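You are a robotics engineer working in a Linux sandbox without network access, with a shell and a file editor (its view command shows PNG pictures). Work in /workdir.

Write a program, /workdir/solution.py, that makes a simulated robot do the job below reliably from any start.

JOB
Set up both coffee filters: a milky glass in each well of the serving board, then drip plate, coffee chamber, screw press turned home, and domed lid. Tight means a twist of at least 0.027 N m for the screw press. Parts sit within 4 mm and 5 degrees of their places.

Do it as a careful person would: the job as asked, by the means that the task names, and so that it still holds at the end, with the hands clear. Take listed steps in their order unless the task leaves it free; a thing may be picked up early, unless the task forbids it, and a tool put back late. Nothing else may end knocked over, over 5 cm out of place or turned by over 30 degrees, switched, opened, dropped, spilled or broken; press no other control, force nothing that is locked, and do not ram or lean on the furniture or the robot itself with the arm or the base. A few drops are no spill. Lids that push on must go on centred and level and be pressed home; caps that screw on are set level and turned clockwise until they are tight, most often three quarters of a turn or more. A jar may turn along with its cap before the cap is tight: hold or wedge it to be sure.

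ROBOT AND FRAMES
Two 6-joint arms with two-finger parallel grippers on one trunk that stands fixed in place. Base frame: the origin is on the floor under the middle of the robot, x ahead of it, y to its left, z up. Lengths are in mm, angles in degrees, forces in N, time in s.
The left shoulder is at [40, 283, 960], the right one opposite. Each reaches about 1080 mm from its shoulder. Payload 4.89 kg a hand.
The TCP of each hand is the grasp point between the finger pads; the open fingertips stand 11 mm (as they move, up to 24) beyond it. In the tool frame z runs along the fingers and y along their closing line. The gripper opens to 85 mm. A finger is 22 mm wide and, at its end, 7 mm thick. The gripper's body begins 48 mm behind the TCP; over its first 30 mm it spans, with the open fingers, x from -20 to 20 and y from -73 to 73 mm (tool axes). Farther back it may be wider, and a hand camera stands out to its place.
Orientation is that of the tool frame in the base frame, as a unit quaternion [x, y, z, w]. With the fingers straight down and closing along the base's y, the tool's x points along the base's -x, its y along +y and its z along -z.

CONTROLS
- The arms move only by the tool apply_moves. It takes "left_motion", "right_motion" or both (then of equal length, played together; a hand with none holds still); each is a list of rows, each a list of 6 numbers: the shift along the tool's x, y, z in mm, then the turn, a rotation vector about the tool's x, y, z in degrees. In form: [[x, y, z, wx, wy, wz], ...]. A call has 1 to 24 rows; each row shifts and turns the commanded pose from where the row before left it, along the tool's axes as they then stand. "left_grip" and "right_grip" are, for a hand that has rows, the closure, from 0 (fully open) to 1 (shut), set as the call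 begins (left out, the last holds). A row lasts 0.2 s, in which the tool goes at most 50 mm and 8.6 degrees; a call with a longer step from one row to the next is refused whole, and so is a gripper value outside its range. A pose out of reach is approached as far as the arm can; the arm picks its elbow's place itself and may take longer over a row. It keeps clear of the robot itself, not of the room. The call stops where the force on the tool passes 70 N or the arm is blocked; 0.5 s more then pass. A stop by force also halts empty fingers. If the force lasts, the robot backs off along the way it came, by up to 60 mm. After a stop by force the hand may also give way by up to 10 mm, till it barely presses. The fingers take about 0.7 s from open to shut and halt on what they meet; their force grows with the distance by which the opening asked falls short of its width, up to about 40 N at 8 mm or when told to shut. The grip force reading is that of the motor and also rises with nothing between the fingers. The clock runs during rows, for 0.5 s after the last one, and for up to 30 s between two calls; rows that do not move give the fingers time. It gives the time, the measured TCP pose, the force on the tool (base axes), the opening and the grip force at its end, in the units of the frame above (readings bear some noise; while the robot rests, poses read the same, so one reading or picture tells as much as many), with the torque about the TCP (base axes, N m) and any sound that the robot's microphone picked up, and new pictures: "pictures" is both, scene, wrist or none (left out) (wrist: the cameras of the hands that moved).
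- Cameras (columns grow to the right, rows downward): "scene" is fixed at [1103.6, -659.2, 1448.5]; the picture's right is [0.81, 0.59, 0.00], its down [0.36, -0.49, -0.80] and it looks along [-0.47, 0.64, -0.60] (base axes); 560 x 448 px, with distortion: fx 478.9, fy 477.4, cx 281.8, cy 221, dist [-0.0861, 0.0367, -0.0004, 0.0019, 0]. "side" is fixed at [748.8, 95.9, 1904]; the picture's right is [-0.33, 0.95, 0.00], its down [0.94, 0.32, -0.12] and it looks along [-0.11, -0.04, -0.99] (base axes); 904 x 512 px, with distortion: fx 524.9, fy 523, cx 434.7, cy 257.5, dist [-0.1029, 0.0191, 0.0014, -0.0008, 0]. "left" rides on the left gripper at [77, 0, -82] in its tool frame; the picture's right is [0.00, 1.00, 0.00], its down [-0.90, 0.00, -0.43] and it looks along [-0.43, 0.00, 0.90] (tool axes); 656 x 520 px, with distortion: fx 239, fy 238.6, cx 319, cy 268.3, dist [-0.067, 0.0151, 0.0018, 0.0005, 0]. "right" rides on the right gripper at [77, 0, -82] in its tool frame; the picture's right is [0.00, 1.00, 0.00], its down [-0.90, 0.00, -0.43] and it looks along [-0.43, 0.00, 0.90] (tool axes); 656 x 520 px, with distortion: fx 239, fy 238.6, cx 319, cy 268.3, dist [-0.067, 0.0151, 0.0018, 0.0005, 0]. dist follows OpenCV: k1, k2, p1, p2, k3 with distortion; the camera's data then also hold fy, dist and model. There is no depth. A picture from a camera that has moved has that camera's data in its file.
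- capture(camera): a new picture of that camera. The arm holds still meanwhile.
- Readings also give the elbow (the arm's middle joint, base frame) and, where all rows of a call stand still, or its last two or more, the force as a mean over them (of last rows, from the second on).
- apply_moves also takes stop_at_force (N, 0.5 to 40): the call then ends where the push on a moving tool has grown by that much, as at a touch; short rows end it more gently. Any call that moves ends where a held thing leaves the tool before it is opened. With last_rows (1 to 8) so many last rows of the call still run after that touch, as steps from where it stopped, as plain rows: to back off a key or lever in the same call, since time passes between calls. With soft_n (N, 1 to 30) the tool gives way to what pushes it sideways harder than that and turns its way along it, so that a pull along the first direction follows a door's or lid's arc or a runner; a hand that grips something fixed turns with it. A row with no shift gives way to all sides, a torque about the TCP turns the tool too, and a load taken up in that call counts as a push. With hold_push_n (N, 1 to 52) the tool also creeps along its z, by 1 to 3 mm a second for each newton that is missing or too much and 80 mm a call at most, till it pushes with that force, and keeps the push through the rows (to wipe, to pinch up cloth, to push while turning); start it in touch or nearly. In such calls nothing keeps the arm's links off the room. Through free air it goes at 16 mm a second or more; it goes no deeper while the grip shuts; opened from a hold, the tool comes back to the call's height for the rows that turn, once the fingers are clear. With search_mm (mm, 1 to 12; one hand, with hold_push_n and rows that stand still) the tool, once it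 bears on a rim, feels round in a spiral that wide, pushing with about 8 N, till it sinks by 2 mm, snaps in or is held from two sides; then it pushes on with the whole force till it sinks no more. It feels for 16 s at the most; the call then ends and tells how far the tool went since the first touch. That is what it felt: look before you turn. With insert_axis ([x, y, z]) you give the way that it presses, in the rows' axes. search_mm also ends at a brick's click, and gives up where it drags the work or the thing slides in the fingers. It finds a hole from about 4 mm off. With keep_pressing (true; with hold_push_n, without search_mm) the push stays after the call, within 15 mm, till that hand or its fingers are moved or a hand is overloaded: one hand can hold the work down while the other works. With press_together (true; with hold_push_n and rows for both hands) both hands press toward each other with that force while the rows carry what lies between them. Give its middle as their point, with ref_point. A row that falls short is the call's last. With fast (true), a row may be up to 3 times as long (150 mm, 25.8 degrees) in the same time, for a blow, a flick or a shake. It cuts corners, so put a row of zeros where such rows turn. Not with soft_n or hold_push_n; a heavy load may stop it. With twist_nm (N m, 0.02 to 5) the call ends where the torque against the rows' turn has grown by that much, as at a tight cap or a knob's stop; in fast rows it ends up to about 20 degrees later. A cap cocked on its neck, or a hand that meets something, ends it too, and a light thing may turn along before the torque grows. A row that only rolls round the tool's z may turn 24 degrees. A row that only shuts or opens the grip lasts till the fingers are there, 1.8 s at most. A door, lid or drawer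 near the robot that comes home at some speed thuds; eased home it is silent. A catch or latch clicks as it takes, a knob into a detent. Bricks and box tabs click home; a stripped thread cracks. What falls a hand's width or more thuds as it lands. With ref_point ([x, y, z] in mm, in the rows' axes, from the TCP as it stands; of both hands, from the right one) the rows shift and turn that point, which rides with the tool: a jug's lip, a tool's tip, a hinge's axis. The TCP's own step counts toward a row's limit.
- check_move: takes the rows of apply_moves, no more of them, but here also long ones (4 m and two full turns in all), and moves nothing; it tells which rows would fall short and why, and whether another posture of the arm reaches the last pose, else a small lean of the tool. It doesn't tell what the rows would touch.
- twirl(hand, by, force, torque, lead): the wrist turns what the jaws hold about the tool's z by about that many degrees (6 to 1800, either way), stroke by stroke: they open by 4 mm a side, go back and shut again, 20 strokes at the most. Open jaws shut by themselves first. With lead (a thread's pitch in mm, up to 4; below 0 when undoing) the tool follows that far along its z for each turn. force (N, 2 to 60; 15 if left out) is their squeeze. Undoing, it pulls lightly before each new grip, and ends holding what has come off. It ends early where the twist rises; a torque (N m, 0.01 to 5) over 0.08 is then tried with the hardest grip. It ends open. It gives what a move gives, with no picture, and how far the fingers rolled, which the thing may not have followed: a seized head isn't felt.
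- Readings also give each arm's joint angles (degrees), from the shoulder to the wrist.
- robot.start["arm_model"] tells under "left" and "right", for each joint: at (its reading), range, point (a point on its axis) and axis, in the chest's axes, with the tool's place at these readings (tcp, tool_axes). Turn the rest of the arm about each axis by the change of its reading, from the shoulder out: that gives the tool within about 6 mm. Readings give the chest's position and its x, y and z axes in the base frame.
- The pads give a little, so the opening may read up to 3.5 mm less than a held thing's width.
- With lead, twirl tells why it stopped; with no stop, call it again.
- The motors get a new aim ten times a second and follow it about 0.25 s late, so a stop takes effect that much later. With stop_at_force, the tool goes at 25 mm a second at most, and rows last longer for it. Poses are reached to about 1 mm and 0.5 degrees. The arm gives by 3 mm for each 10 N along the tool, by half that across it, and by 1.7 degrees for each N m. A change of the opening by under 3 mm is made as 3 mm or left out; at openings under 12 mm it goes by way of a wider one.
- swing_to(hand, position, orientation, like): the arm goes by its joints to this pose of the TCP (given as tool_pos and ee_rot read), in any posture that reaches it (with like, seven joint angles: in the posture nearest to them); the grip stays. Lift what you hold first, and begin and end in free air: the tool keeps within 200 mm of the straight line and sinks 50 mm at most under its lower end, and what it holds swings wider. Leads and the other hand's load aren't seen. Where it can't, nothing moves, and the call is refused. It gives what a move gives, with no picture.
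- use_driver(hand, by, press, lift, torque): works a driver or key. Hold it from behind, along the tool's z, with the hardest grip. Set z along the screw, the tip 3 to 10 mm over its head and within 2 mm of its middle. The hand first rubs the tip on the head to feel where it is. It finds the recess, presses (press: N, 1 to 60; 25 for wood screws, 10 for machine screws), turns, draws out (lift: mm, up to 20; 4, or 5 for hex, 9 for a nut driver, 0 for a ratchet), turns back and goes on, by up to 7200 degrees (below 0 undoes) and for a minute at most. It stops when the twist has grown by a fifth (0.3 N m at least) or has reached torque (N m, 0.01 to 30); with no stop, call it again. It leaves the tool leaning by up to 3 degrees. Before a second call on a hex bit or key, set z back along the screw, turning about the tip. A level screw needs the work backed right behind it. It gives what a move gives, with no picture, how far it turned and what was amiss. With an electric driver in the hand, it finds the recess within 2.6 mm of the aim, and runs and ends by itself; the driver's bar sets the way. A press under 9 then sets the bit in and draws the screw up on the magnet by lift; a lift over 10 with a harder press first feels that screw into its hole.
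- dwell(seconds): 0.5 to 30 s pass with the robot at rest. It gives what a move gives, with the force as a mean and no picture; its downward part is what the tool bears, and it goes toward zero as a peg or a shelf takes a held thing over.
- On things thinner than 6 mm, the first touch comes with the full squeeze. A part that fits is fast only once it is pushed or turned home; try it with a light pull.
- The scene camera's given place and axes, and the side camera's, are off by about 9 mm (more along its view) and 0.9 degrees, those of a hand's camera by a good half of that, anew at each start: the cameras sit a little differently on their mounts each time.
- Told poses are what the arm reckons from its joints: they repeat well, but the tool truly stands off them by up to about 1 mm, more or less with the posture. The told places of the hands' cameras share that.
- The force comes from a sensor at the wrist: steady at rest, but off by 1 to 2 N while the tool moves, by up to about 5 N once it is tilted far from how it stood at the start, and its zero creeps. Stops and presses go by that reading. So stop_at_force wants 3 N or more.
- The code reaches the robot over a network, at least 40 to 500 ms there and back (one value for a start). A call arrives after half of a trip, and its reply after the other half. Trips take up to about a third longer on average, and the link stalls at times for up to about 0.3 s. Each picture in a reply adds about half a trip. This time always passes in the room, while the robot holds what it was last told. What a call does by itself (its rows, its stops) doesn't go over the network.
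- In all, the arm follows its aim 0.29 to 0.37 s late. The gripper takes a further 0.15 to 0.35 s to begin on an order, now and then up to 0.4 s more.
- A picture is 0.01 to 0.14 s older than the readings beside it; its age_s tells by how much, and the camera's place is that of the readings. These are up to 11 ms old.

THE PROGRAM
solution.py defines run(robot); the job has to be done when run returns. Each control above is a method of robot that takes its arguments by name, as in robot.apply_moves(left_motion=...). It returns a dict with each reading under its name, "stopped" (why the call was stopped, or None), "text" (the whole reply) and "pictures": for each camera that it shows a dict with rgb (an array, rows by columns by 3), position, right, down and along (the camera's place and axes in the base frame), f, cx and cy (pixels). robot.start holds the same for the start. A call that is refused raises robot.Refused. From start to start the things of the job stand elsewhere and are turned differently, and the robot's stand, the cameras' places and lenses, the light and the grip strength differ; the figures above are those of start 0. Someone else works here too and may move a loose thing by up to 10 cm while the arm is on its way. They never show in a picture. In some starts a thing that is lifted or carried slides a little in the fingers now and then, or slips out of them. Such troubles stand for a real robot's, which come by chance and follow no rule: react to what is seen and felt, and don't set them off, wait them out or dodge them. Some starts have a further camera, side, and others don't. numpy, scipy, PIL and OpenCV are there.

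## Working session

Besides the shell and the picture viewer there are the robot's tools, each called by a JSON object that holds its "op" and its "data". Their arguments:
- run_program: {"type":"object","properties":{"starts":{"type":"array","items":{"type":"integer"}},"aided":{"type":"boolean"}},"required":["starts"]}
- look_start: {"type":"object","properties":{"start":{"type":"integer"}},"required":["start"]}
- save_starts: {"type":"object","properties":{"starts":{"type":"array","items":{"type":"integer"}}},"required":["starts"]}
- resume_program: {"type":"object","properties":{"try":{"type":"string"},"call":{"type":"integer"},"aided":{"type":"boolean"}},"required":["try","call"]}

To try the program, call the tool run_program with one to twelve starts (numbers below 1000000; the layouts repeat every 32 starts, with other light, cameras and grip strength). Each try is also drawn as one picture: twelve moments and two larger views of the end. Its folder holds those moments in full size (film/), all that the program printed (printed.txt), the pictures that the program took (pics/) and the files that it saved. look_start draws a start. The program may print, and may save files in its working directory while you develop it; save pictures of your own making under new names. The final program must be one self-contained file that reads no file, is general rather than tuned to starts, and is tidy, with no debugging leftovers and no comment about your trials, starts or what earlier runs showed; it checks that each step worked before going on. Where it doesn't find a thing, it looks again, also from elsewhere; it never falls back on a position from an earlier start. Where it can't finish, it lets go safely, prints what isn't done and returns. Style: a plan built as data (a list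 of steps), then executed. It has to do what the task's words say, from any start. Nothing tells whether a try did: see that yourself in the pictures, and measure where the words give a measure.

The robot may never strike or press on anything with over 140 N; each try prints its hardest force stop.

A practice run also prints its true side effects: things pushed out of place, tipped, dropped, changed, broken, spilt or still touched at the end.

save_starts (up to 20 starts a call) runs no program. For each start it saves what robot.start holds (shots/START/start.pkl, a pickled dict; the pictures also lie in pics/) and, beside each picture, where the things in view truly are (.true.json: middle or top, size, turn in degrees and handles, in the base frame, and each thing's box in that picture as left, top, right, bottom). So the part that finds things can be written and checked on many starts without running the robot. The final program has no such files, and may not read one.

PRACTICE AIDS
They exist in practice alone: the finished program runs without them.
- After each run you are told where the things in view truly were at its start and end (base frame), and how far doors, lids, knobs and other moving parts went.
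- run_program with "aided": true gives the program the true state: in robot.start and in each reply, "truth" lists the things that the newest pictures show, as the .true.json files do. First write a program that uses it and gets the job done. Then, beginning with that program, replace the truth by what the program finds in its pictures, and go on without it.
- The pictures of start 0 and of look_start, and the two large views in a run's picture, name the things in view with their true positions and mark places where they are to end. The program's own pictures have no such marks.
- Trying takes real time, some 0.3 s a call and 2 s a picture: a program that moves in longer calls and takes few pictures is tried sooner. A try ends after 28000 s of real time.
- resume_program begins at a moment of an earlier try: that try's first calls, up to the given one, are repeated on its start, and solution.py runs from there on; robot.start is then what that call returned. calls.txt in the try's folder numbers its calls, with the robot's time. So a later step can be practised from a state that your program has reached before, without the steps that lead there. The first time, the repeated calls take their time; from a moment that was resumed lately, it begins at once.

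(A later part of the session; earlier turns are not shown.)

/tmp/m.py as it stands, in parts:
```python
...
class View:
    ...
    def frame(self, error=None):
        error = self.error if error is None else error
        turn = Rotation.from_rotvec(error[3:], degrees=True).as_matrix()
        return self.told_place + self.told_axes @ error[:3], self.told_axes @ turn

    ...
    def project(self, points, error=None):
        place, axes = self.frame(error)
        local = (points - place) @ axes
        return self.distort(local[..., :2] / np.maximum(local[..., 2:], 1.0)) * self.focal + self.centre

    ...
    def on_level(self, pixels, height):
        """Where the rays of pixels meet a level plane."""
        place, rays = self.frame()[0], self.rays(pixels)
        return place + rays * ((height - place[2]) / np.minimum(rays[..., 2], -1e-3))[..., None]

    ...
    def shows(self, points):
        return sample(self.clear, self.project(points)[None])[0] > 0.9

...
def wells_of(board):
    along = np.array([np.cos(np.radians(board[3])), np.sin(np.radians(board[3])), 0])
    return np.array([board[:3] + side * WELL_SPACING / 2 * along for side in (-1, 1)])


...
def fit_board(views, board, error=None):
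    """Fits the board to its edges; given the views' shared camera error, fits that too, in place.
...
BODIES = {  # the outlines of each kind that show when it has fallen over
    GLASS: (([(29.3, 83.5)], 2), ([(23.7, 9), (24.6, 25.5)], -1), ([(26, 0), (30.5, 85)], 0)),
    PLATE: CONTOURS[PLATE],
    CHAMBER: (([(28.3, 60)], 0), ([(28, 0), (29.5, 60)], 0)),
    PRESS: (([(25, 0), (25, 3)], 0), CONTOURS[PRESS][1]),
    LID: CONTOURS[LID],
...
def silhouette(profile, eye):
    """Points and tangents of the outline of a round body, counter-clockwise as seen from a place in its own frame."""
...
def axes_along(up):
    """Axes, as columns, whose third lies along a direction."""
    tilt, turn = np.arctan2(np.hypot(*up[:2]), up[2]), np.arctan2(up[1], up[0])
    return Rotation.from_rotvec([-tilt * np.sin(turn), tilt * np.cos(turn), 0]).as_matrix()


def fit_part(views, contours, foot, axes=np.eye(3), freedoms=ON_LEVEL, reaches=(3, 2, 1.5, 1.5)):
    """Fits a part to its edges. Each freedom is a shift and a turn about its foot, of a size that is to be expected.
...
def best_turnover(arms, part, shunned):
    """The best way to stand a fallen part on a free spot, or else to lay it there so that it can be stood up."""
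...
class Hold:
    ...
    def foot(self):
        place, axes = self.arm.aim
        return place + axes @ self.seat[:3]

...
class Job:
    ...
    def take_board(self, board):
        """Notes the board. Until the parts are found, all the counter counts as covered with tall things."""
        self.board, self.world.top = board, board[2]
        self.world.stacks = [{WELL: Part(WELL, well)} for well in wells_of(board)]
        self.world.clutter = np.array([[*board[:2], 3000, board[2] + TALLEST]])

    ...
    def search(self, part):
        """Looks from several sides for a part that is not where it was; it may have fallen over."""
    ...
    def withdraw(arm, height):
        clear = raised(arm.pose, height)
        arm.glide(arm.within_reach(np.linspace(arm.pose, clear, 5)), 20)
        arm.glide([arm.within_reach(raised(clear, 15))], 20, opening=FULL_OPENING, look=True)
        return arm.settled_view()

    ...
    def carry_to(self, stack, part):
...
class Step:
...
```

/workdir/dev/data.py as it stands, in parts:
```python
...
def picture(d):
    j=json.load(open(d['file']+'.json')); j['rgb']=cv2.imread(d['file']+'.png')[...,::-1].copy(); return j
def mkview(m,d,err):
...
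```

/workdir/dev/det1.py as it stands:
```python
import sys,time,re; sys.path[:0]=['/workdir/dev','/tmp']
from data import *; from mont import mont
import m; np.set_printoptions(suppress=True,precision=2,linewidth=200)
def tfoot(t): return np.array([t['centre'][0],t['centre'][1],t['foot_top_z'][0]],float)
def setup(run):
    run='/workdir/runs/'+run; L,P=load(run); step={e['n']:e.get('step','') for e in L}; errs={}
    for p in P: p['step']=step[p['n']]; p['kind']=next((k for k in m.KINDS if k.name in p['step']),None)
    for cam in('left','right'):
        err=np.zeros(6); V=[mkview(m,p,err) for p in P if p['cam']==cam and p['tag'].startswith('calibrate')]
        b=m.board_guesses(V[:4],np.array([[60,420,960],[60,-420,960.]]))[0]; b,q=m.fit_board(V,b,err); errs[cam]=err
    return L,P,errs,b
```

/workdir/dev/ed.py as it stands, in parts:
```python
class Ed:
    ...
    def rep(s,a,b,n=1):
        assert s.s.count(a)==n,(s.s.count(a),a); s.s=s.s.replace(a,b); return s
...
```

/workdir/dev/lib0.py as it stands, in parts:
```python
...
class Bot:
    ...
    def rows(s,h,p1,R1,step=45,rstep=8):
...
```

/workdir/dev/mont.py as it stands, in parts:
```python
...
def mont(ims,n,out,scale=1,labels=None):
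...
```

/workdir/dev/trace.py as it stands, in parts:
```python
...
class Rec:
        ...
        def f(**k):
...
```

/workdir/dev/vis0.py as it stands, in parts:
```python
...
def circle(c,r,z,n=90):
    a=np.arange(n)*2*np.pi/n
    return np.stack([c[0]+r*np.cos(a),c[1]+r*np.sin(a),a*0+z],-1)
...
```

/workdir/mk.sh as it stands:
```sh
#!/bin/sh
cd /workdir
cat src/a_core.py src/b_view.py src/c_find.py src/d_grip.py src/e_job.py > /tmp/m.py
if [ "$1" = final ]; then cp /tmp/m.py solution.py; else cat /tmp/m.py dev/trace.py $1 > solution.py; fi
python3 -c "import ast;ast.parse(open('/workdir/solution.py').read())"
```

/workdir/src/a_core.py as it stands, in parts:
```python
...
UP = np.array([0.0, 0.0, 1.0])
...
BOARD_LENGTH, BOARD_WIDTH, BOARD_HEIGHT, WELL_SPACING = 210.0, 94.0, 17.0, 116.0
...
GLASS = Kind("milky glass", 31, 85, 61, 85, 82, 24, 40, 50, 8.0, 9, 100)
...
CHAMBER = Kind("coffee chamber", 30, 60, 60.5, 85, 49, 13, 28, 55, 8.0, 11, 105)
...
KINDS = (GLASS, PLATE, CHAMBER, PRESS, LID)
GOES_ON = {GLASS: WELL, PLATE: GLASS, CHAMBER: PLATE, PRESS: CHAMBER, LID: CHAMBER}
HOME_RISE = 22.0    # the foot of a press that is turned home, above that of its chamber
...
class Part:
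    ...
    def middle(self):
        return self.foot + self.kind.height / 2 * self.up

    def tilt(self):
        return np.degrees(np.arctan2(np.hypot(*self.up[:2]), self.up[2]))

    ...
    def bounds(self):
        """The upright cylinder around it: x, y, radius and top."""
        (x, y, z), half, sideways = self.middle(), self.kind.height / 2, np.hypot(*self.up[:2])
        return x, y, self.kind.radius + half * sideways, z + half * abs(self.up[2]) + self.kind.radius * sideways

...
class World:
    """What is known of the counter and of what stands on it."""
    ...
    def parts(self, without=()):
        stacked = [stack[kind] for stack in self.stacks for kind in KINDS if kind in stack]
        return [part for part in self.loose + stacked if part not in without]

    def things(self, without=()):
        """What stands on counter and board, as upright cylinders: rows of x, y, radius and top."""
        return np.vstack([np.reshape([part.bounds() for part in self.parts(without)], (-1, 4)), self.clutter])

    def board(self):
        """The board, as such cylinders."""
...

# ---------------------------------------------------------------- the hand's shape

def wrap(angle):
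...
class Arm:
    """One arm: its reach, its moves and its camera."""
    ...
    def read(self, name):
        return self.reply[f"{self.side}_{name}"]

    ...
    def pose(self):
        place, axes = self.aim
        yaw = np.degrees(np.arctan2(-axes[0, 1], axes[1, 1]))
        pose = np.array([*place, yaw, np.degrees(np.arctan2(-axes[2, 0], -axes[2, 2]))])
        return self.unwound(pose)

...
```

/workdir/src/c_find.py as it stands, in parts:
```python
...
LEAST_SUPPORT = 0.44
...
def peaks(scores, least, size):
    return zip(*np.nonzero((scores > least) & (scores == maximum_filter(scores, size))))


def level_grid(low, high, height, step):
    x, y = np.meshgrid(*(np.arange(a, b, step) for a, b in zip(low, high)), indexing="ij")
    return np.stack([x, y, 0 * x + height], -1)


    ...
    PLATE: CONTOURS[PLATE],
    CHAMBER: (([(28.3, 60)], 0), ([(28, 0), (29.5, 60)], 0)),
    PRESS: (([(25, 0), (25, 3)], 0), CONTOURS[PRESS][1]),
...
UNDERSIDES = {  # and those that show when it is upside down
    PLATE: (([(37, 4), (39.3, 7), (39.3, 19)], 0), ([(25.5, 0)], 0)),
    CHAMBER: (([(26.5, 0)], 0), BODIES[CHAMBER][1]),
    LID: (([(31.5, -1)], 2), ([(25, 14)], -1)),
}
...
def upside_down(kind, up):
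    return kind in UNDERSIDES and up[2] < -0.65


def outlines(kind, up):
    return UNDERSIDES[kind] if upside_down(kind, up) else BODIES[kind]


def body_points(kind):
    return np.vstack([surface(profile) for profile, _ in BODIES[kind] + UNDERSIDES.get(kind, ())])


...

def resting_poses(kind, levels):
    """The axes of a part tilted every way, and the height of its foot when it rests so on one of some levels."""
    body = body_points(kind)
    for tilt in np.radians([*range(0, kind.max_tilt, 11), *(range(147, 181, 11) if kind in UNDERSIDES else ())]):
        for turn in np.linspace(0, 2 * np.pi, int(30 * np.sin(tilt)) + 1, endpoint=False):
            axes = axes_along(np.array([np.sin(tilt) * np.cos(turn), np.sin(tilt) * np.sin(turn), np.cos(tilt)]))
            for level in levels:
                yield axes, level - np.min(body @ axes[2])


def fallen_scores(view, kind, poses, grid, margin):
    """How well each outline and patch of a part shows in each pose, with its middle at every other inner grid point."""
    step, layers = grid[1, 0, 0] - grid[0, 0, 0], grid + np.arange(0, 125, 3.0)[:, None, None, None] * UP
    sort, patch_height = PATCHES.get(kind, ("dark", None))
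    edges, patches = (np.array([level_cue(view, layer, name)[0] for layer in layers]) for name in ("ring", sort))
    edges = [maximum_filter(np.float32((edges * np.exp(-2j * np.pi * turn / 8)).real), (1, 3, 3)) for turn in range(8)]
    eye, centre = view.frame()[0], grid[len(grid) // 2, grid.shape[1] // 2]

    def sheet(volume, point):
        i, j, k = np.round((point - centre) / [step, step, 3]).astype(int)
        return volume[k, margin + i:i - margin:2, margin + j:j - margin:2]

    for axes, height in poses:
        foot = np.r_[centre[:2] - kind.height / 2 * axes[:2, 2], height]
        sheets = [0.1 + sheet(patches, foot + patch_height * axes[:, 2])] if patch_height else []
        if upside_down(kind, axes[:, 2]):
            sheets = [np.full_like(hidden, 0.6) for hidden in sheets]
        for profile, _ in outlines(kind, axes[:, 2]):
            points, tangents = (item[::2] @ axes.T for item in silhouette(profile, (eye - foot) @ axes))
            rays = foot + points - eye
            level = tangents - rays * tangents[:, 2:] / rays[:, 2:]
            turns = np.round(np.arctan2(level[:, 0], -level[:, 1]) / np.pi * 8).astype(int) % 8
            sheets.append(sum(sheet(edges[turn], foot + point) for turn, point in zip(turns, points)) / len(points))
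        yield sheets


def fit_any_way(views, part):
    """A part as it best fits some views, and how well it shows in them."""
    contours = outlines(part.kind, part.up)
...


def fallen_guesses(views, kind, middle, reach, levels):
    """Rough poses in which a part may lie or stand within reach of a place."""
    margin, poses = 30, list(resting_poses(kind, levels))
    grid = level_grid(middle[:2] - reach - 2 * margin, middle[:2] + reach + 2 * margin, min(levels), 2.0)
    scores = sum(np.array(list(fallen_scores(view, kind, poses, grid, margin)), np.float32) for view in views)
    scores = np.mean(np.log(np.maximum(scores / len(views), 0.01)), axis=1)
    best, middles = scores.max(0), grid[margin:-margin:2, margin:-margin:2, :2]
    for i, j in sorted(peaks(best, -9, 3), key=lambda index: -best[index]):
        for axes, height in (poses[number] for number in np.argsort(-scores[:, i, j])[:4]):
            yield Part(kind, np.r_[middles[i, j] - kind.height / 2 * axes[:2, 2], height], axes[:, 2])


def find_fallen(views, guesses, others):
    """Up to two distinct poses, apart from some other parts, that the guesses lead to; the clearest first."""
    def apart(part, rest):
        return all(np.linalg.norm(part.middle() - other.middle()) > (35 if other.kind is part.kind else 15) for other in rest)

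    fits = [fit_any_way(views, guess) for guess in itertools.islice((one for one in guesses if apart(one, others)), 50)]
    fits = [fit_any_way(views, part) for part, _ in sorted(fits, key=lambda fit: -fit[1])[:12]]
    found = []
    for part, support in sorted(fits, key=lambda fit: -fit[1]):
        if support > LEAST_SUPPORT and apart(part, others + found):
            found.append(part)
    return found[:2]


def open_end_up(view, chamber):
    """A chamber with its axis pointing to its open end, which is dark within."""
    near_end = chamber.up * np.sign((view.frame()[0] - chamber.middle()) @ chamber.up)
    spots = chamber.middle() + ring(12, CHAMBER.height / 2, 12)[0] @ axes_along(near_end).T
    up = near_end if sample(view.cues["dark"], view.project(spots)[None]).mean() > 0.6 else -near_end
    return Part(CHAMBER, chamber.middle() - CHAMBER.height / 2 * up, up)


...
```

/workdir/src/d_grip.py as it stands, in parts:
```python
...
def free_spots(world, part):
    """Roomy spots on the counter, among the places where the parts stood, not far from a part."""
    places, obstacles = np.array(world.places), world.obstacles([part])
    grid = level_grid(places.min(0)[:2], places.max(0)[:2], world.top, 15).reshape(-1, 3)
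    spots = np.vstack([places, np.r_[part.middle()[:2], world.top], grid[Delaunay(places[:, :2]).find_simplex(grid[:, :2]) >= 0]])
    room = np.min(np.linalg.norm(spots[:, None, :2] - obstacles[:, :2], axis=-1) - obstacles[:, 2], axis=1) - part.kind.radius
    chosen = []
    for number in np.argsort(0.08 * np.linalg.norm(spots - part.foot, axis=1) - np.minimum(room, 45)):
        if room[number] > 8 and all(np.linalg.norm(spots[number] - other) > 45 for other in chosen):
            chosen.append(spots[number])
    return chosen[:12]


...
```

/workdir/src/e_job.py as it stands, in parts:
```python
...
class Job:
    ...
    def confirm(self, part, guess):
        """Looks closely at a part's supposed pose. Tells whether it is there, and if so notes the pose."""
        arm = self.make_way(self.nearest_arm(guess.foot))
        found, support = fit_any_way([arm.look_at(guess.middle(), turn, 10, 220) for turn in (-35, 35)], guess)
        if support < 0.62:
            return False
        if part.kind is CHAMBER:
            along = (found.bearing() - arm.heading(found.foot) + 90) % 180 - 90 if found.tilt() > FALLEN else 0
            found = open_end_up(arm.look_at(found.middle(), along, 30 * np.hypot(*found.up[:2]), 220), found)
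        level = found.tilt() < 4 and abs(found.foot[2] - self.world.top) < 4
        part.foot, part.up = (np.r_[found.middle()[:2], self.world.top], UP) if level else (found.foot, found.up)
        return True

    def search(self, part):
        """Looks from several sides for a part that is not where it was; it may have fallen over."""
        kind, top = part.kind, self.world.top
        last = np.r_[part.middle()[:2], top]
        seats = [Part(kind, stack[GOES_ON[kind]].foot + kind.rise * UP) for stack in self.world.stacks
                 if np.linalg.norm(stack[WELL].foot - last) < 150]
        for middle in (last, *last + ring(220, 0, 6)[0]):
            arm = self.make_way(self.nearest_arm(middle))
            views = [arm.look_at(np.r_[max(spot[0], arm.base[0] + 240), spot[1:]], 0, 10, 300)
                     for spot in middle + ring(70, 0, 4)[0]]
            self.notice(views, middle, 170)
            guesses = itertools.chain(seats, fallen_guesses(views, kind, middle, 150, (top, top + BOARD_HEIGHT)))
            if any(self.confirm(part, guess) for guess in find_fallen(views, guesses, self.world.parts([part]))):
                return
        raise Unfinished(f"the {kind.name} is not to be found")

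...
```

```bash
cd /workdir; cat > /tmp/s4.py <<'E'
import sys; sys.path[:0]=['/workdir/dev']
from det1 import *
import cv2
L,P,errs,b=setup('025_start1'); k=m.CHAMBER; rows=[]
for ns in (range(108,118),range(127,133)):
    G=[p for p in P if p['n'] in ns and any(t['name']==k.name and t['tilt']>30 for t in p['truth'])]; V=[mkview(m,p,errs[p['cam']]) for p in G]
    t=[t for t in G[0]['truth'] if t['name']==k.name and t['tilt']>30][0]; c=np.array(t['centre'],float)+[1.4,-1.7,0]; print([p['n'] for p in G],t)
    for name,body in (('old',m.BODIES[k]),('hull',(m.BODIES[k][1],)),('cham',(([(25,0),(28,3),(29.7,60)],0),)),('cham2',(([(26.5,0),(28.5,2),(30,60)],0),)),('cham3',(([(27,0),(29,2),(30.3,60)],0),))):
        fits=[]
        for a in np.radians(np.arange(0,360,15)):
            up=np.array([np.cos(a),np.sin(a),0.02]); f,ax,s=m.fit_part(V,body,c-30*up,m.axes_along(up),m.ANY_WAY,(6,4,3,2,1.5)); fits.append((s,f,ax))
        fits.sort(key=lambda f:-f[0]); s,f,ax=fits[0]; opp=[x for x in fits if x[2][:,2]@ax[:,2]<-0.9][0]
        print(name,'%.2f'%s,f+30*ax[:,2]-c,ax[:,2],'opp %.2f'%opp[0],[round(m.fit_part([v],body,f,ax,1e-3*m.ANY_WAY,(1.5,))[2],2) for v in V])
        if name=='cham2':
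            for v in V[:6]:
                px=v.project(c[None])[0]; r=int(239*60/np.linalg.norm(v.frame()[0]-c)); S=200/(2*r)
                im=cv2.resize(cv2.getRectSubPix(v.rgb,(2*r,2*r),tuple(map(float,px))),(200,200),interpolation=cv2.INTER_CUBIC)
                pts,_=m.silhouette(body[0][0],(v.frame()[0]-f)@ax)
                for q in (v.project(f+pts@ax.T)-px)*S+99.5: cv2.circle(im,tuple(np.round(q).astype(int)),0,(255,0,0),-1)
                rows.append(im)
mont(rows,6,'v/a.png')
E
python3 /tmp/s4.py
```

```text
[108, 110, 111, 112, 113, 114, 115, 116, 117] {'name': 'coffee chamber', 'centre': [399.0, -184.0, 830.0], 'size': [60.0, 60.0, 60.0], 'yaw': -36.0, 'tilt': 89, 'foot_top_z': [789.0, 871.0]}
old 0.63 [ 0.08 -0.42  0.32] [-0.59 -0.8   0.02] opp 0.60 [np.float64(0.41), np.float64(0.55), np.float64(0.5), np.float64(0.79), np.float64(0.82), np.float64(0.16), np.float64(0.4), np.float64(0.6), np.float64(0.88)]
hull 0.67 [ 0.29 -0.53 -0.1 ] [-0.6  -0.8   0.02] opp 0.65 [np.float64(0.63), np.float64(0.76), np.float64(0.67), np.float64(0.75), np.float64(0.73), np.float64(0.24), np.float64(0.4), np.float64(0.72), np.float64(0.73)]
cham 0.67 [-0.21 -1.64 -0.26] [0.57 0.82 0.01] opp 0.61 [np.float64(0.47), np.float64(0.7), np.float64(0.58), np.float64(0.65), np.float64(0.77), np.float64(0.4), np.float64(0.71), np.float64(0.52), np.float64(0.8)]
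cham2 0.76 [ 0.18 -0.01  0.32] [-0.6  -0.8   0.02] opp 0.66 [np.float64(0.67), np.float64(0.8), np.float64(0.85), np.float64(0.88), np.float64(0.88), np.float64(0.16), np.float64(0.48), np.float64(0.75), np.float64(0.8)]
cham3 0.79 [ 0.14 -0.04 -0.04] [-0.6  -0.8   0.02] opp 0.68 [np.float64(0.72), np.float64(0.82), np.float64(0.85), np.float64(0.87), np.float64(0.83), np.float64(0.48), np.float64(0.69), np.float64(0.72), np.float64(0.82)]
[127, 128, 129, 130, 131, 132] {'name': 'coffee chamber', 'centre': [371.0, -176.0, 830.0], 'size': [60.0, 60.0, 60.0], 'yaw': 17.0, 'tilt': 89, 'foot_top_z': [788.0, 873.0]}
old 0.69 [ 0.01 -0.08  0.33] [ 0.32 -0.95  0.02] opp 0.59 [np.float64(0.72), np.float64(0.55), np.float64(0.62), np.float64(0.87), np.float64(0.57), np.float64(0.83)]
hull 0.73 [ 0.42 -0.   -0.18] [ 0.3  -0.95  0.02] opp 0.69 [np.float64(0.6), np.float64(0.75), np.float64(0.78), np.float64(0.77), np.float64(0.75), np.float64(0.72)]
cham 0.77 [-0.24  0.14  0.88] [ 0.31 -0.95  0.02] opp 0.65 [np.float64(0.7), np.float64(0.73), np.float64(0.82), np.float64(0.82), np.float64(0.73), np.float64(0.73)]
cham2 0.86 [-0.12  0.13  0.46] [ 0.31 -0.95  0.02] opp 0.72 [np.float64(0.78), np.float64(0.82), np.float64(0.83), np.float64(0.87), np.float64(0.85), np.float64(0.9)]
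cham3 0.86 [ 0.1   0.11 -0.4 ] [ 0.32 -0.95  0.01] opp 0.76 [np.float64(0.78), np.float64(0.82), np.float64(0.82), np.float64(0.88), np.float64(0.87), np.float64(0.88)]
```

View /workdir/v/a.png

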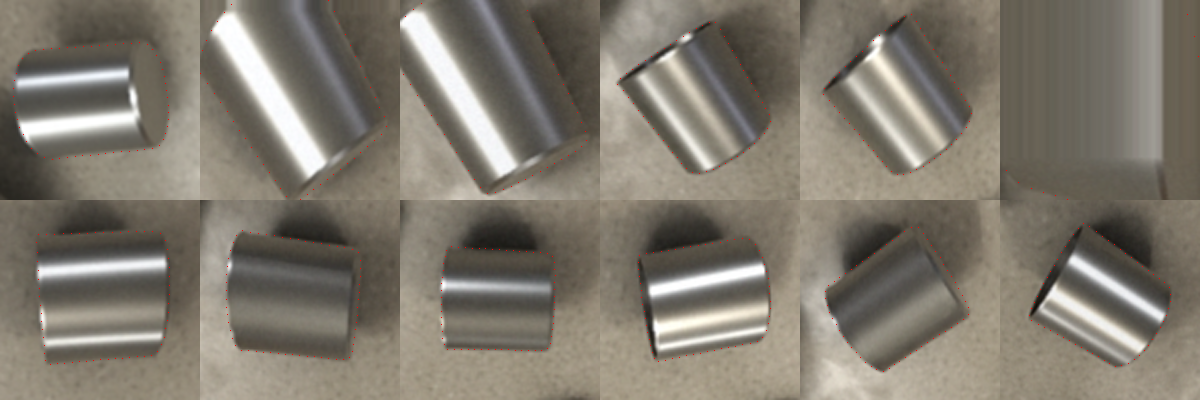

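```bash
cd /workdir; cat > /tmp/e2.py <<'E'
import sys; sys.path.insert(0,'/workdir/dev')
from ed import Ed
with Ed('c_find.py') as e:
    e.rep("([(28, 0), (29.5, 60)], 0)),","([(26.8, 0), (28.8, 2), (30.1, 60)], 0)),")
    e.rep('''def outlines(kind, up):
    return UNDERSIDES[kind] if upside_down(kind, up) else BODIES[kind]
''','''def outlines(kind, up):
    if kind is CHAMBER and abs(up[2]) < 0.4:
        return BODIES[kind][1:]
    return UNDERSIDES[kind] if upside_down(kind, up) else BODIES[kind]
''')
    e.rep('''        sheets = [0.1 + sheet(patches, foot + patch_height * axes[:, 2])] if patch_height else []
        if upside_down(kind, axes[:, 2]):
            sheets = [np.full_like(hidden, 0.6) for hidden in sheets]
''','''        patch_shows = patch_height and not upside_down(kind, axes[:, 2])
        sheets = [0.1 + sheet(patches, foot + patch_height * axes[:, 2])] if patch_shows else []
''')
    e.rep('''        yield sheets
''','''        yield np.array(sheets, np.float32)
''')
    e.rep('''    scores = sum(np.array(list(fallen_scores(view, kind, poses, grid, margin)), np.float32) for view in views)
    scores = np.mean(np.log(np.maximum(scores / len(views), 0.01)), axis=1)
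''','''    totals = [0] * len(poses)
    for view in views:
        totals = [total + sheets for total, sheets in zip(totals, fallen_scores(view, kind, poses, grid, margin))]
    scores = np.array([np.mean(np.log(np.maximum(total / len(views), 0.01)), axis=0) for total in totals])
''')
    s=open('/workdir/src/c_find.py').read()
    e.rep(s[s.index('def find_fallen'):s.index('def open_end_up')],'''def find_fallen(views, guesses, world, sought):
    """Up to three distinct poses in which a part may rest, that the guesses lead to; the clearest first."""
    others, obstacles = world.parts([sought]), world.obstacles([sought])

    def apart(part, rest):
        return all(np.linalg.norm(part.middle() - other.middle()) > (35 if other.kind is part.kind else 15)
                   for other in rest)

    def rests(part):
        x, y, radius, _ = part.bounds()
        beneath = obstacles[np.linalg.norm(obstacles[:, :2] - [x, y], axis=1) < obstacles[:, 2] + radius]
        lowest = part.foot[2] + np.min(body_points(part.kind) @ axes_along(part.up)[2])
        return world.top - 6 < lowest < beneath[:, 3].max(initial=world.top) + 6

    def clearest(parts):
        fits = sorted((fit_any_way(views, part) for part in parts), key=lambda fit: -fit[1])
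        return [(part, support) for part, support in fits if rests(part)]

    rough = clearest(itertools.islice((guess for guess in guesses if apart(guess, others) and rests(guess)), 60))
    found = []
    for part, support in clearest(part for part, _ in rough[:12]):
        if support > LEAST_SUPPORT and apart(part, others + found):
            found.append(part)
    return found[:3]


''')
with Ed('e_job.py') as e:
    e.rep('''            guesses = itertools.chain(seats, fallen_guesses(views, kind, middle, 150, (top, top + BOARD_HEIGHT)))
            if any(self.confirm(part, guess) for guess in find_fallen(views, guesses, self.world.parts([part]))):
''','''            fallen = fallen_guesses(views, kind, middle, 150, (top, top + BOARD_HEIGHT))
            guesses = find_fallen(views, itertools.chain([part], seats, fallen), self.world, part)
            if any(self.confirm(part, guess) for guess in guesses):
''')
E
python3 /tmp/e2.py; ./mk.sh; cat > dev/fallen2.py <<'E'
import sys; sys.path[:0]=['/workdir/dev']
from det1 import *
import itertools
class Rb: pass
CASES=[('025_start1',115),('025_start1',131),('025_start1',217),('025_start1',414),('025_start2',180),('025_start3',96),('024_start9',149),('025_start2',99),('025_start2',126),('025_start2',153)]
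def cases(which):
  cache={}
  if which=='new':
    for run,n in CASES:
      if run not in cache: cache={run:setup(run)}
      L,P,errs,b=cache[run]
      yield run,L,P,errs,b,[p for p in P if p['n']<n and p['tag'].endswith('search/look_at/look_from')][-4:]
  else:
    for run in ['019_start9','021_start0','021_start1','021_start2','021_start3','022_start4','022_start5','022_start6']:
      L,P,errs,b=setup(run); Q=[p for p in P if p['tag'].endswith('look_at/look_from') and p['n']>20 and p['kind']]
      for step,G in itertools.groupby(Q,key=lambda p:p['step']): yield run,L,P,errs,b,list(G)[:4]
if __name__=='__main__':
  for run,L,P,errs,b,G in cases(sys.argv[1]):
    k=G[0]['kind']; V=[mkview(m,p,errs[p['cam']]) for p in G]
    mid=np.mean([v.on_level([v.centre+[0,-55]],800)[0] for v in V],axis=0); T=[]
    for p in G:
        for t in p['truth']:
            if not any(o['name']==t['name'] and np.linalg.norm(np.array(o['centre'])-t['centre'])<15 for o in T): T.append(t)
    t=min([t for t in T if t['name']==k.name],key=lambda t:np.linalg.norm(t['centre']-mid)-t['tilt'])
    if run=='025_start3': mid=mid+[0,110,0]
    others=[m.Part(kk,tfoot(o)) for o in T for kk in m.KINDS if o['name']==kk.name and o is not t]
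    rb=Rb(); rb.start=dict(L[0]['reply'],pictures={q['cam']:picture(q) for q in P if q['n']==0})
    w=m.World(top=b[2]); w.stacks=[{m.WELL:m.Part(m.WELL,x)} for x in m.wells_of(b)]
    A={(o['name'],tuple(np.round(np.array(o['centre'][:2])/30))):o for q in P if q['n']<20 for o in q['truth']}
    w.places=[tfoot(o) for o in A.values() if any(o['name']==kk.name for kk in m.KINDS)]; w.loose=others
    w.clutter=np.array([[*o['centre'][:2],max(o['size'][:2])/2,o['foot_top_z'][1]] for o in A.values() if any(s in o['name'] for s in('bowl','lime plate','juice','dish'))])
    t0=time.time(); F=m.find_fallen(V,m.fallen_guesses(V,k,mid,150,(b[2],b[2]+17)),w,None)
    print(run,G[0]['n'],k.name,t['tilt'],['%.0f %s %.2f'%(p.tilt(),np.round(p.middle()-t['centre']),m.fit_any_way(V,p)[1]) for p in F],'%.0fs'%(time.time()-t0),flush=True)
    if not F: continue
    p=F[0]; w.loose=others+[p]; arms=[m.Arm(rb,s,w) for s in('left','right')]
    if p.tilt()>12:
        try: y=m.best_turnover(arms,p,[]); print('     ',y.arm.side,'%.0f'%y.cost,np.round(y.take),y.pitch and round(y.pitch),np.round(y.put))
        except m.Unfinished as e: print('      no way')
E
(timeout 570 python3 dev/fallen2.py old > /tmp/old.txt 2>&1 &); timeout 570 python3 dev/fallen2.py new; sleep 100; cat /tmp/old.txt
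```

```text
025_start1 110 coffee chamber 89 ['14 [188.  24.  35.] 0.48', '100 [164.  15.   2.] 0.47', '49 [70. 33. 16.] 0.44'] 11s
      no way
025_start1 127 coffee chamber 89 ['89 [ 1. -1. -0.] 0.85', '84 [193.   5.   1.] 0.52'] 11s
      left 51 [ 376. -189.  839.  -72.  -25.] 89 [ 402. -163.  844.  -48.   50.]
025_start1 213 screw press 109 ['106 [ 1. -3.  1.] 0.84', '81 [126.  37.  16.] 0.45'] 12s
      right 70 [616. -28. 827. -78.  40.] -106 [596. -45. 850.  23. -45.]
025_start1 410 domed lid 180 ['179 [ 1. -1.  0.] 0.76', '118 [ 30. -63.  10.] 0.48'] 13s
      right 441 [ 676. -227.  837.  108.   40.] 179 [487. -46. 838.  28. -55.]
025_start2 176 screw press 109 ['110 [ 1. -1. -1.] 0.81'] 11s
      right 677 [786. -15. 831.  -8.  40.] None [731. -72. 833.  17.  40.]
025_start3 92 drip plate 180 ['178 [0. 0. 0.] 0.81'] 11s
      left 429 [915. 489. 817.  34.  35.] -178 [869. 322. 841.  77. -55.]
024_start9 145 screw press 39 ['38 [-1. -0. -1.] 0.79'] 12s
      right 13 [744. -97. 859.  68.  20.] -38 [ 775. -146.  853.   41.  -20.]
025_start2 95 drip plate 0 ['0 [-0. -0.  0.] 0.85'] 11s
025_start2 122 coffee chamber 0 ['1 [ 0. -1. -1.] 0.73'] 11s
025_start2 149 coffee chamber 0 ['2 [-0.  0. -1.] 0.79', '96 [ 86. -71.   6.] 0.50', '86 [  90. -113.   -2.] 0.48'] 10s
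019_start9 40 milky glass 87 ['87 [-0.  1.  0.] 0.77'] 16s
      left 427 [909.  46. 838. -51.  15.] 87 [831. 228. 840. -79.  15.]
021_start0 28 milky glass 87 ['87 [ 0. -0. -1.] 0.59'] 16s
      left 94 [811. 209. 839. -90.  55.] -87 [782. 186. 873. -52. -30.]
021_start1 28 milky glass 87 ['87 [ 2. -1. -1.] 0.62'] 16s
      right 416 [ 849. -160.  839.   -0.    5.] 87 [842. -78. 841. -90.   5.]
021_start2 28 milky glass 87 ['86 [ 2. -1. -2.] 0.77'] 17s
      right 53 [ 880. -227.  836.  -90.  -40.] 86 [ 852. -232.  871.  -26.   45.]
021_start3 28 milky glass 87 ['87 [ 0.  1. -0.] 0.70'] 16s
      left 43 [877. 207. 837.  90. -40.] 87 [871. 178. 871.   8.  45.]
022_start4 32 screw press 43 ['42 [-1.  1. -0.] 0.77', '112 [164.   6.  -4.] 0.52', '72 [  32. -146.   -6.] 0.49'] 11s
      left 11 [776. 108. 858. -20.  20.] -42 [736.  95. 854. -15. -20.]
022_start4 43 coffee chamber 30 ['30 [-0.  2. -0.] 0.83'] 11s
      right 48 [ 817. -140.  856.   90.   -5.] -30 [740. -88. 845.  75. -35.]
022_start4 57 milky glass 87 ['87 [-0.  0. -1.] 0.73'] 16s
      no way
022_start5 27 screw press 109 ['110 [ 0.  1. -0.] 0.90', '73 [101.  24.  11.] 0.59', '108 [  62. -185.    5.] 0.43'] 12s
      left 88 [765.  21. 825.  76. -45.] 110 [765.   6. 850.  70.  45.]
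022_start5 40 coffee chamber 0 ['1 [-1.  1. -1.] 0.76', '23 [ 110. -139.    3.] 0.51', '98 [ 161. -157.  -11.] 0.49'] 12s
022_start6 28 screw press 109 ['110 [-1. -1. -2.] 0.83', '64 [214.  69.  13.] 0.50', '8 [ 98. -82.  28.] 0.50'] 11s
      right 88 [675. -28. 826. 159. -45.] 110 [673.  -8. 850.  54.  45.]
022_start6 39 coffee chamber 0 ['1 [-2. -1. -1.] 0.72'] 10s
022_start6 51 drip plate 24 ['25 [-1.  0. -2.] 0.82'] 11s
      right 19 [873. -68. 821.   1.   0.] 25 [693.  89. 824.  29.  25.]
022_start6 63 domed lid 103 ['104 [-0. -1. -0.] 0.71', '121 [-69. 134. -14.] 0.56', '178 [-19. -54.  -9.] 0.50'] 13s
```

```bash
cd /workdir; tail -2 /tmp/old.txt; cat > /tmp/s5.py <<'E'
import sys; sys.path[:0]=['/workdir/dev']
from det1 import *
L,P,errs,b=setup('025_start1'); k=m.CHAMBER
G=[p for p in P if p['n'] in range(110,114)]; V=[mkview(m,p,errs[p['cam']]) for p in G]
mid=np.mean([v.on_level([v.centre+[0,-55]],800)[0] for v in V],axis=0); c=np.array([400.4,-185.7,830])
print([v.shows(c[None])[0] for v in V])
for i,g in enumerate(m.fallen_guesses(V,k,mid,150,(b[2],b[2]+17))):
    if np.linalg.norm(g.middle()-c)<16: p,s=m.fit_any_way(V,g); print(i,g.middle()-c,g.up,'->',p.middle()-c,s)
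    if i>600: break
E
python3 /tmp/s5.py
```

```text
022_start6 76 milky glass 87 ['87 [-0. -1. -1.] 0.72'] 16s
      left 43 [781. 115. 837.  13.  40.] -87 [788. 125. 871.  47. -45.]
[np.True_, np.True_, np.True_, np.True_]
```

```bash
cd /workdir; cat > /tmp/e3.py <<'E'
import sys; sys.path.insert(0,'/workdir/dev')
from ed import Ed
with Ed('c_find.py') as e:
    s=open('/workdir/src/c_find.py').read()
    e.rep(s[s.index('def resting_poses'):s.index('def fallen_scores')],'''def resting_poses(kind, level):
    """The axes of a part tilted every way, and the height of its foot when it rests so on a level."""
    body = body_points(kind)
    for tilt in np.radians([*range(0, kind.max_tilt, 11), *(range(147, 181, 11) if kind in UNDERSIDES else ())]):
        for turn in np.linspace(0, 2 * np.pi, int(30 * np.sin(tilt)) + 1, endpoint=False):
            axes = axes_along(np.array([np.sin(tilt) * np.cos(turn), np.sin(tilt) * np.sin(turn), np.cos(tilt)]))
            yield axes, level - np.min(body @ axes[2])


''')
    e.rep(s[s.index('def fallen_guesses'):s.index('def find_fallen')],'''def fallen_guesses(views, kind, middle, reach, world):
    """Rough poses in which a part may lie or stand within reach of a place, on the counter or on the board."""
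    on_counter, margin = list(resting_poses(kind, world.top)), 30
    poses = on_counter + [(axes, height + BOARD_HEIGHT) for axes, height in on_counter]
    grid = level_grid(middle[:2] - reach - 2 * margin, middle[:2] + reach + 2 * margin, world.top, 2.0)
    middles, totals = grid[margin:-margin:2, margin:-margin:2, :2], [0] * len(poses)
    for view in views:
        totals = [total + sheets for total, sheets in zip(totals, fallen_scores(view, kind, poses, grid, margin))]
    scores = np.array([np.mean(np.log(np.maximum(total / len(views), 0.01)), axis=0) for total in totals])
    scores[len(on_counter):, room_around(middles, world.board()) > kind.radius] = -9
    best = scores.max(0)
    for i, j in sorted(peaks(best, -9, 3), key=lambda index: -best[index]):
        for axes, height in (poses[number] for number in np.argsort(-scores[:, i, j])[:4]):
            yield Part(kind, np.r_[middles[i, j] - kind.height / 2 * axes[:2, 2], height], axes[:, 2])


''')
with Ed('a_core.py') as e:
    e.rep('''# ---------------------------------------------------------------- the hand's shape
''','''def room_around(places, obstacles):
    """How far some places are, in plan, from the nearest obstacle."""
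    return np.min(np.linalg.norm(places[..., None, :2] - obstacles[:, :2], axis=-1) - obstacles[:, 2], axis=-1)


# ---------------------------------------------------------------- the hand's shape
''')
with Ed('d_grip.py') as e:
    e.rep("    room = np.min(np.linalg.norm(spots[:, None, :2] - obstacles[:, :2], axis=-1) - obstacles[:, 2], axis=1) - part.kind.radius\n    chosen = []\n","    room, chosen = room_around(spots, obstacles) - part.kind.radius, []\n")
with Ed('e_job.py') as e:
    e.rep('''            fallen = fallen_guesses(views, kind, middle, 150, (top, top + BOARD_HEIGHT))
            guesses = find_fallen(views, itertools.chain([part], seats, fallen), self.world, part)
            if any(self.confirm(part, guess) for guess in guesses):
''','''            guesses = itertools.chain([part], seats, fallen_guesses(views, kind, middle, 150, self.world))
            if any(self.confirm(part, guess) for guess in find_fallen(views, guesses, self.world, part)):
''')
    e.rep('''        kind, top = part.kind, self.world.top
        last = np.r_[part.middle()[:2], top]
''','''        kind, last = part.kind, np.r_[part.middle()[:2], self.world.top]
''')
    e.rep("if support < 0.62:","if support < (0.5 if part.kind is GLASS else 0.62):")
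E
python3 /tmp/e3.py; ./mk.sh; sed -i 's/150,(b\[2\],b\[2\]+17))/150,w)/' dev/fallen2.py /tmp/s5.py; sed -i 's/^print(\[v.shows.*/w=m.World(top=b[2]); w.stacks=[{m.WELL:m.Part(m.WELL,x)} for x in m.wells_of(b)]/' /tmp/s5.py; python3 /tmp/s5.py
```

```text
(no output)
```

```bash
cd /workdir; cat > /tmp/s6.py <<'E'
import sys; sys.path[:0]=['/workdir/dev']
from det1 import *
L,P,errs,b=setup('025_start1'); k=m.CHAMBER
G=[p for p in P if p['n'] in range(110,114)]; V=[mkview(m,p,errs[p['cam']]) for p in G]
mid=np.mean([v.on_level([v.centre+[0,-55]],800)[0] for v in V],axis=0); c=np.array([400.4,-185.7,830]); print(mid,[v.frame()[0] for v in V])
poses=list(m.resting_poses(k,b[2])); U=np.array([a[:,2] for a,h in poses]); t=np.argmax(U@[-0.6,-0.8,0.02]); print(U[t],poses[t][1])
for centre in (mid,c):
    grid=m.level_grid(centre[:2]-210,centre[:2]+210,b[2],2.0); M=grid[30:-30:2,30:-30:2,:2]; i,j=np.unravel_index(np.linalg.norm(M-c[:2],axis=-1).argmin(),M.shape[:2])
    S=[[np.exp(np.log(np.maximum(s,0.01)).mean(0)) for s in m.fallen_scores(v,k,poses,grid,30)] for v in V]; S=np.array(S)
    print('per view',S[:,t,i-2:i+3,j-2:j+3].max((1,2)),'sum',S.mean(0)[t,i-3:i+4,j-3:j+4].max(),'best',np.sort(S.mean(0).max(0).ravel())[::-1][[0,10,50,200]],'local',S.mean(0)[:,i-3:i+4,j-3:j+4].max())
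E
python3 /tmp/s6.py
```

```text
[ 465.76 -100.29  800.  ] [array([ 424.91, -140.77, 1083.8 ]), array([ 363.75,  -89.69, 1084.89]), array([ 290.5 , -153.01, 1083.89]), array([ 352.15, -202.04, 1084.1 ])]
[-0.67 -0.74  0.03] 828.8470457021022
per view [0.44 0.48 0.74 0.71] sum 0.57967967 best [0.65 0.6  0.54 0.46] local 0.6476331
per view [0.53 0.77 0.82 0.74] sum 0.70411396 best [0.73 0.67 0.55 0.45] local 0.7278515
```

```bash
cd /workdir; cat > /tmp/e4.py <<'E'
import sys; sys.path.insert(0,'/workdir/dev')
from ed import Ed
with Ed('c_find.py') as e:
    s=open('/workdir/src/c_find.py').read()
    e.rep(s[s.index('def fallen_guesses'):s.index('def find_fallen')],'''def fallen_guesses(views, world, sought, middle, reach):
    """Rough poses in which a part may rest within reach of a place, on the counter or on the board.

    The outlines are those that it would show at the place itself, so the likeliest spots are gone over again.
    """
    kind, margin = sought.kind, 30
    on_counter = list(resting_poses(kind, world.top))
    poses = on_counter + [(axes, height + BOARD_HEIGHT) for axes, height in on_counter]
    grid = level_grid(middle[:2] - reach - 2 * margin, middle[:2] + reach + 2 * margin, world.top, 2.0)
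    middles, totals = grid[margin:-margin:2, margin:-margin:2, :2], [0] * len(poses)
    if room_around(middles, world.board()).min() > kind.radius:
        poses = on_counter
    for view in views:
        totals = [total + sheets for total, sheets in zip(totals, fallen_scores(view, kind, poses, grid, margin))]
    scores = np.array([np.mean(np.log(np.maximum(total / len(views), 0.01)), axis=0) for total in totals])
    scores[len(on_counter):, room_around(middles, world.board()) > kind.radius] = -9
    scores[:, room_around(middles, world.things([sought])) < -15] = -9
    best = scores.max(0)
    for i, j in sorted(peaks(best, -9, 15), key=lambda index: -best[index])[:2 * (reach > 50)]:
        yield from itertools.islice(fallen_guesses(views, world, sought, middles[i, j], 20), 12)
    for i, j in sorted(peaks(best, -9, 3), key=lambda index: -best[index]):
        for axes, height in (poses[number] for number in np.argsort(-scores[:, i, j])[:4]):
            yield Part(kind, np.r_[middles[i, j] - kind.height / 2 * axes[:2, 2], height], axes[:, 2])


''')
    e.rep("def find_fallen(views, guesses, world, sought):","def find_fallen(views, world, sought, guesses):")
with Ed('a_core.py') as e:
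    e.rep("- obstacles[:, 2], axis=-1)\n","- obstacles[:, 2], -1, initial=1e3)\n")
with Ed('e_job.py') as e:
    e.rep("fallen_guesses(views, kind, middle, 150, self.world)","fallen_guesses(views, self.world, part, middle, 150)")
    e.rep("find_fallen(views, guesses, self.world, part)","find_fallen(views, self.world, part, guesses)")
E
python3 /tmp/e4.py; ./mk.sh; sed -i 's/F=m.find_fallen(V,m.fallen_guesses(V,k,mid,150,w),w,None)/S=m.Part(k,mid); F=m.find_fallen(V,w,S,m.fallen_guesses(V,w,S,mid,150))/' dev/fallen2.py; (timeout 575 python3 dev/fallen2.py old > /tmp/old.txt 2>&1 &); timeout 570 python3 dev/fallen2.py new | grep -v "^   " | cut -c1-130; sleep 200; grep -v "^    .*\[" /tmp/old.txt | cut -c1-130
```

```text
025_start1 110 coffee chamber 89 ['89 [ 2. -2.  0.] 0.85', '77 [162.  16.   4.] 0.50'] 12s
025_start1 127 coffee chamber 89 ['89 [ 1. -1. -0.] 0.85', '93 [192.   3.   2.] 0.55'] 14s
025_start1 213 screw press 109 ['106 [ 1. -3.  1.] 0.84', '74 [111.  13.  13.] 0.68'] 14s
025_start1 410 domed lid 180 ['179 [ 1. -1.  0.] 0.77'] 16s
025_start2 176 screw press 109 ['110 [ 1. -1. -1.] 0.81', '75 [ -13. -154.   13.] 0.41'] 13s
025_start3 92 drip plate 180 ['178 [0. 0. 0.] 0.81', '171 [94. 10. 18.] 0.55'] 11s
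024_start9 145 screw press 39 ['38 [-1. -0. -1.] 0.79'] 15s
025_start2 95 drip plate 0 ['0 [-0. -0.  0.] 0.85'] 11s
025_start2 122 coffee chamber 0 ['1 [ 0. -1. -1.] 0.73'] 12s
025_start2 149 coffee chamber 0 ['2 [-0.  0. -1.] 0.79'] 15s
019_start9 40 milky glass 87 ['87 [-0.  1.  0.] 0.77', '94 [ 52. -62.   5.] 0.49'] 21s
021_start0 28 milky glass 87 ['87 [ 0. -0. -1.] 0.59'] 18s
021_start1 28 milky glass 87 ['87 [ 2. -1. -1.] 0.61'] 17s
021_start2 28 milky glass 87 ['86 [ 2. -1. -2.] 0.77'] 18s
021_start3 28 milky glass 87 ['87 [ 0.  1. -0.] 0.72'] 19s
022_start4 32 screw press 43 ['42 [-1.  1. -0.] 0.77', '70 [-99.  84.  -7.] 0.52'] 14s
022_start4 43 coffee chamber 30 ['30 [-0.  2. -0.] 0.83'] 13s
022_start4 57 milky glass 87 ['87 [-0.  0. -1.] 0.73'] 18s
      no way
022_start5 27 screw press 109 ['110 [ 0.  1. -0.] 0.90', '72 [101.  29.  11.] 0.58'] 13s
022_start5 40 coffee chamber 0 ['1 [-1.  1. -1.] 0.76', '23 [ 123. -128.    5.] 0.49'] 13s
022_start6 28 screw press 109 ['110 [-1. -1. -2.] 0.83', '8 [ 98. -82.  28.] 0.50'] 13s
022_start6 39 coffee chamber 0 ['1 [-2. -1. -1.] 0.71'] 12s
022_start6 51 drip plate 24 ['25 [-1.  0. -2.] 0.82'] 11s
022_start6 63 domed lid 103 ['104 [-0. -1. -0.] 0.71', '118 [81. 90.  2.] 0.47', '137 [133. 151.  -1.] 0.48'] 16s
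022_start6 76 milky glass 87 ['87 [-0. -1. -1.] 0.73'] 17s
```

```bash
cd /workdir; cat > dev/mkresume.py <<'E'
# mkresume.py RUN CALL KIND -> /tmp/xr.py : fakes the Job's knowledge at that call from the truth, searches for KIND, and goes on with the plan
import sys; sys.path[:0]=['/workdir/dev']
from det1 import *
run,n,kname=sys.argv[1],int(sys.argv[2]),sys.argv[3]; L,P,errs,b=setup(run); kind=getattr(m,kname)
wells={}
for cam in errs: wells[cam]=m.wells_of(m.fit_board([mkview(m,p,errs[cam]) for p in P if p['cam']==cam and p['tag'].startswith('calibrate')],b)[0])
tr=open('/workdir/runs/%s/trace.txt'%run).read().split('\n')
num=lambda l:[float(x) for x in l[l.index('[')+1:l.index(']')].split()]
first=[(l.split('part ')[1].split(' [')[0],num(l)) for l in tr if '   part ' in l]; clutter=[num(l) for l in tr if '   clutter' in l]
B=[num(l) for l in tr if ' board [' in l and l.count('[')==2]; board=np.r_[b[:3],B[0][3]]
done=[l.split('== ')[1] for l in tr if '== ' in l and int(l.split()[0])<n]; drop=[num(l) for l in tr if 'LET GO' in l and int(l.split()[0])==n][0]
took=[num(l) for l in tr if 'reach True' in l and int(l.split()[0])<=n]; kinds=[]; 
for l in tr:
    if '== ' in l: cur=l
    if 'reach True' in l and int(l.split()[0])<=n: kinds.append((cur,num(l)))
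loose=list(first); seen=set()
for cur,at in kinds:
    if cur not in seen: seen.add(cur); loose.remove(min([p for p in loose if p[0] in cur],key=lambda p:np.linalg.norm(np.subtract(p[1][:2],at[:2]))))
open('/tmp/xr.py','w').write(f'''
def _fake(job):
    K={{k.name:k for k in KINDS}}; job.take_board(np.array({board.tolist()})); job.high_up=1060.0
    for arm in job.arms: arm.camera_error[:]={ {c:e.tolist() for c,e in errs.items()} }[arm.side]; arm.wells=np.array({ {c:w.tolist() for c,w in wells.items()} }[arm.side])
    w=job.world; w.clutter=np.reshape({clutter},(-1,4)); w.places=[np.array(p) for _,p in {first}]; w.loose=[Part(K[k],np.array(p)) for k,p in {loose}]
    for title in {done[3:-1]}:
        k=[k for k in KINDS if k.name in title][0]; st=w.stacks[int(title.split('filter ')[1][0])-1]
        st[k]=Part(k,st[GOES_ON[k]].foot+(HOME_RISE if 'turn' in title else k.rise)*UP)
    arm=min(job.arms,key=lambda a:np.linalg.norm(a.pose[:3]-{drop})); job.withdraw(arm,40)
    part=Part({kname},np.r_[{drop[:2]},w.top]); w.loose.append(part); job.search(part); job.carry_to(w.stacks[{int(done[-1][-1])-1}],part)
_make_plan=lambda:[Step('resume',_fake)]
''')
print(done[-1],loose)
E
python3 dev/mkresume.py 025_start1 405 LID; cp /tmp/xr.py /tmp/xr1.py; python3 dev/mkresume.py 025_start2 172 PRESS; cp /tmp/xr.py /tmp/xr2.py; python3 dev/mkresume.py 025_start3 82 PLATE; cp /tmp/xr.py /tmp/xr3.py; ./mk.sh /tmp/xr3.py; grep -n "^ *8[12]\b" runs/025_start3/calls.txt | cut -c1-150
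```

```text
set the domed lid of filter 1 [('domed lid', [741.8, -26.7, 800.0])]
set the screw press of filter 1 [('screw press', [729.6, 30.2, 799.3]), ('domed lid', [718.6, 133.1, 799.3]), ('domed lid', [792.6, -175.4, 799.3])]
set the drip plate of filter 2 [('coffee chamber', [726.5, -337.3, 799.9]), ('coffee chamber', [717.8, 372.5, 799.9]), ('screw press', [706.8, 15.2, 799.9]), ('screw press', [700.6, -90.6, 799.9]), ('domed lid', [725.2, 159.8, 799.9]), ('domed lid', [740.8, -203.1, 799.9])]
81:81 255.5 s apply_moves
82:82 256.9 s apply_moves
```

{"op": "resume_program", "data": {"try": "025_start3", "call": 82, "aided": true}}

```text
start 3: the program ran to its end; ended at 420 s after 38 calls; force stops 0; side effects: none; picture: runs/026_start3/film.png
truly, at the start (base frame, mm): milky glass middle [845.0, 185.0, 842.0], turned -64.0 degrees; drip plate middle [868.0, 319.0, 809.0], turned -162.0 degrees; coffee chamber middle [718.0, 372.0, 830.0], turned 16.0 degrees; domed lid middle [725.0, 160.0, 818.0], turned 133.0 degrees; milky glass middle [835.0, -169.0, 842.0], turned -93.0 degrees; drip plate middle [899.0, -272.0, 809.0], turned -78.0 degrees; coffee chamber middle [726.0, -338.0, 830.0], turned 83.0 degrees; domed lid middle [740.0, -203.0, 818.0], turned -158.0 degrees; screw press middle [706.0, 15.0, 823.0], turned -97.0 degrees; screw press middle [700.0, -91.0, 823.0], turned -43.0 degrees; juice glass middle [1000.0, 265.0, 848.0], turned -90.0 degrees
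truly, at the end (base frame, mm): milky glass middle [854.0, 48.0, 850.0], turned -74.0 degrees; drip plate middle [916.0, 490.0, 809.0], turned 143.0 degrees; coffee chamber middle [718.0, 372.0, 830.0], turned 16.0 degrees; domed lid middle [725.0, 160.0, 818.0], turned 133.0 degrees; milky glass middle [856.0, -68.0, 850.0], turned -82.0 degrees; drip plate middle [857.0, -68.0, 896.0], turned -68.0 degrees; coffee chamber middle [726.0, -338.0, 830.0], turned 83.0 degrees; domed lid middle [740.0, -203.0, 818.0], turned -158.0 degrees; screw press middle [706.0, 15.0, 823.0], turned -97.0 degrees; screw press middle [700.0, -91.0, 823.0], turned -43.0 degrees
truly, parts that move: utensil drawer slides from 0 (shut) to 315 (open) mm: 0 at the start, 0 to 0 on the way, 0 at the end; spoon drawer slides from 0 (shut) to 315 (open) mm: 0 at the start, 0 to 0 on the way, 0 at the end
 19   328s   confirm drip plate 0.57 [1011.   500.1  825.6] 171.98
 25   354s   confirm drip plate 0.57 [917.3 490.3 806.1] 177.94
Could not resume: the drip plate is not to be found.
Not done: resume.
```

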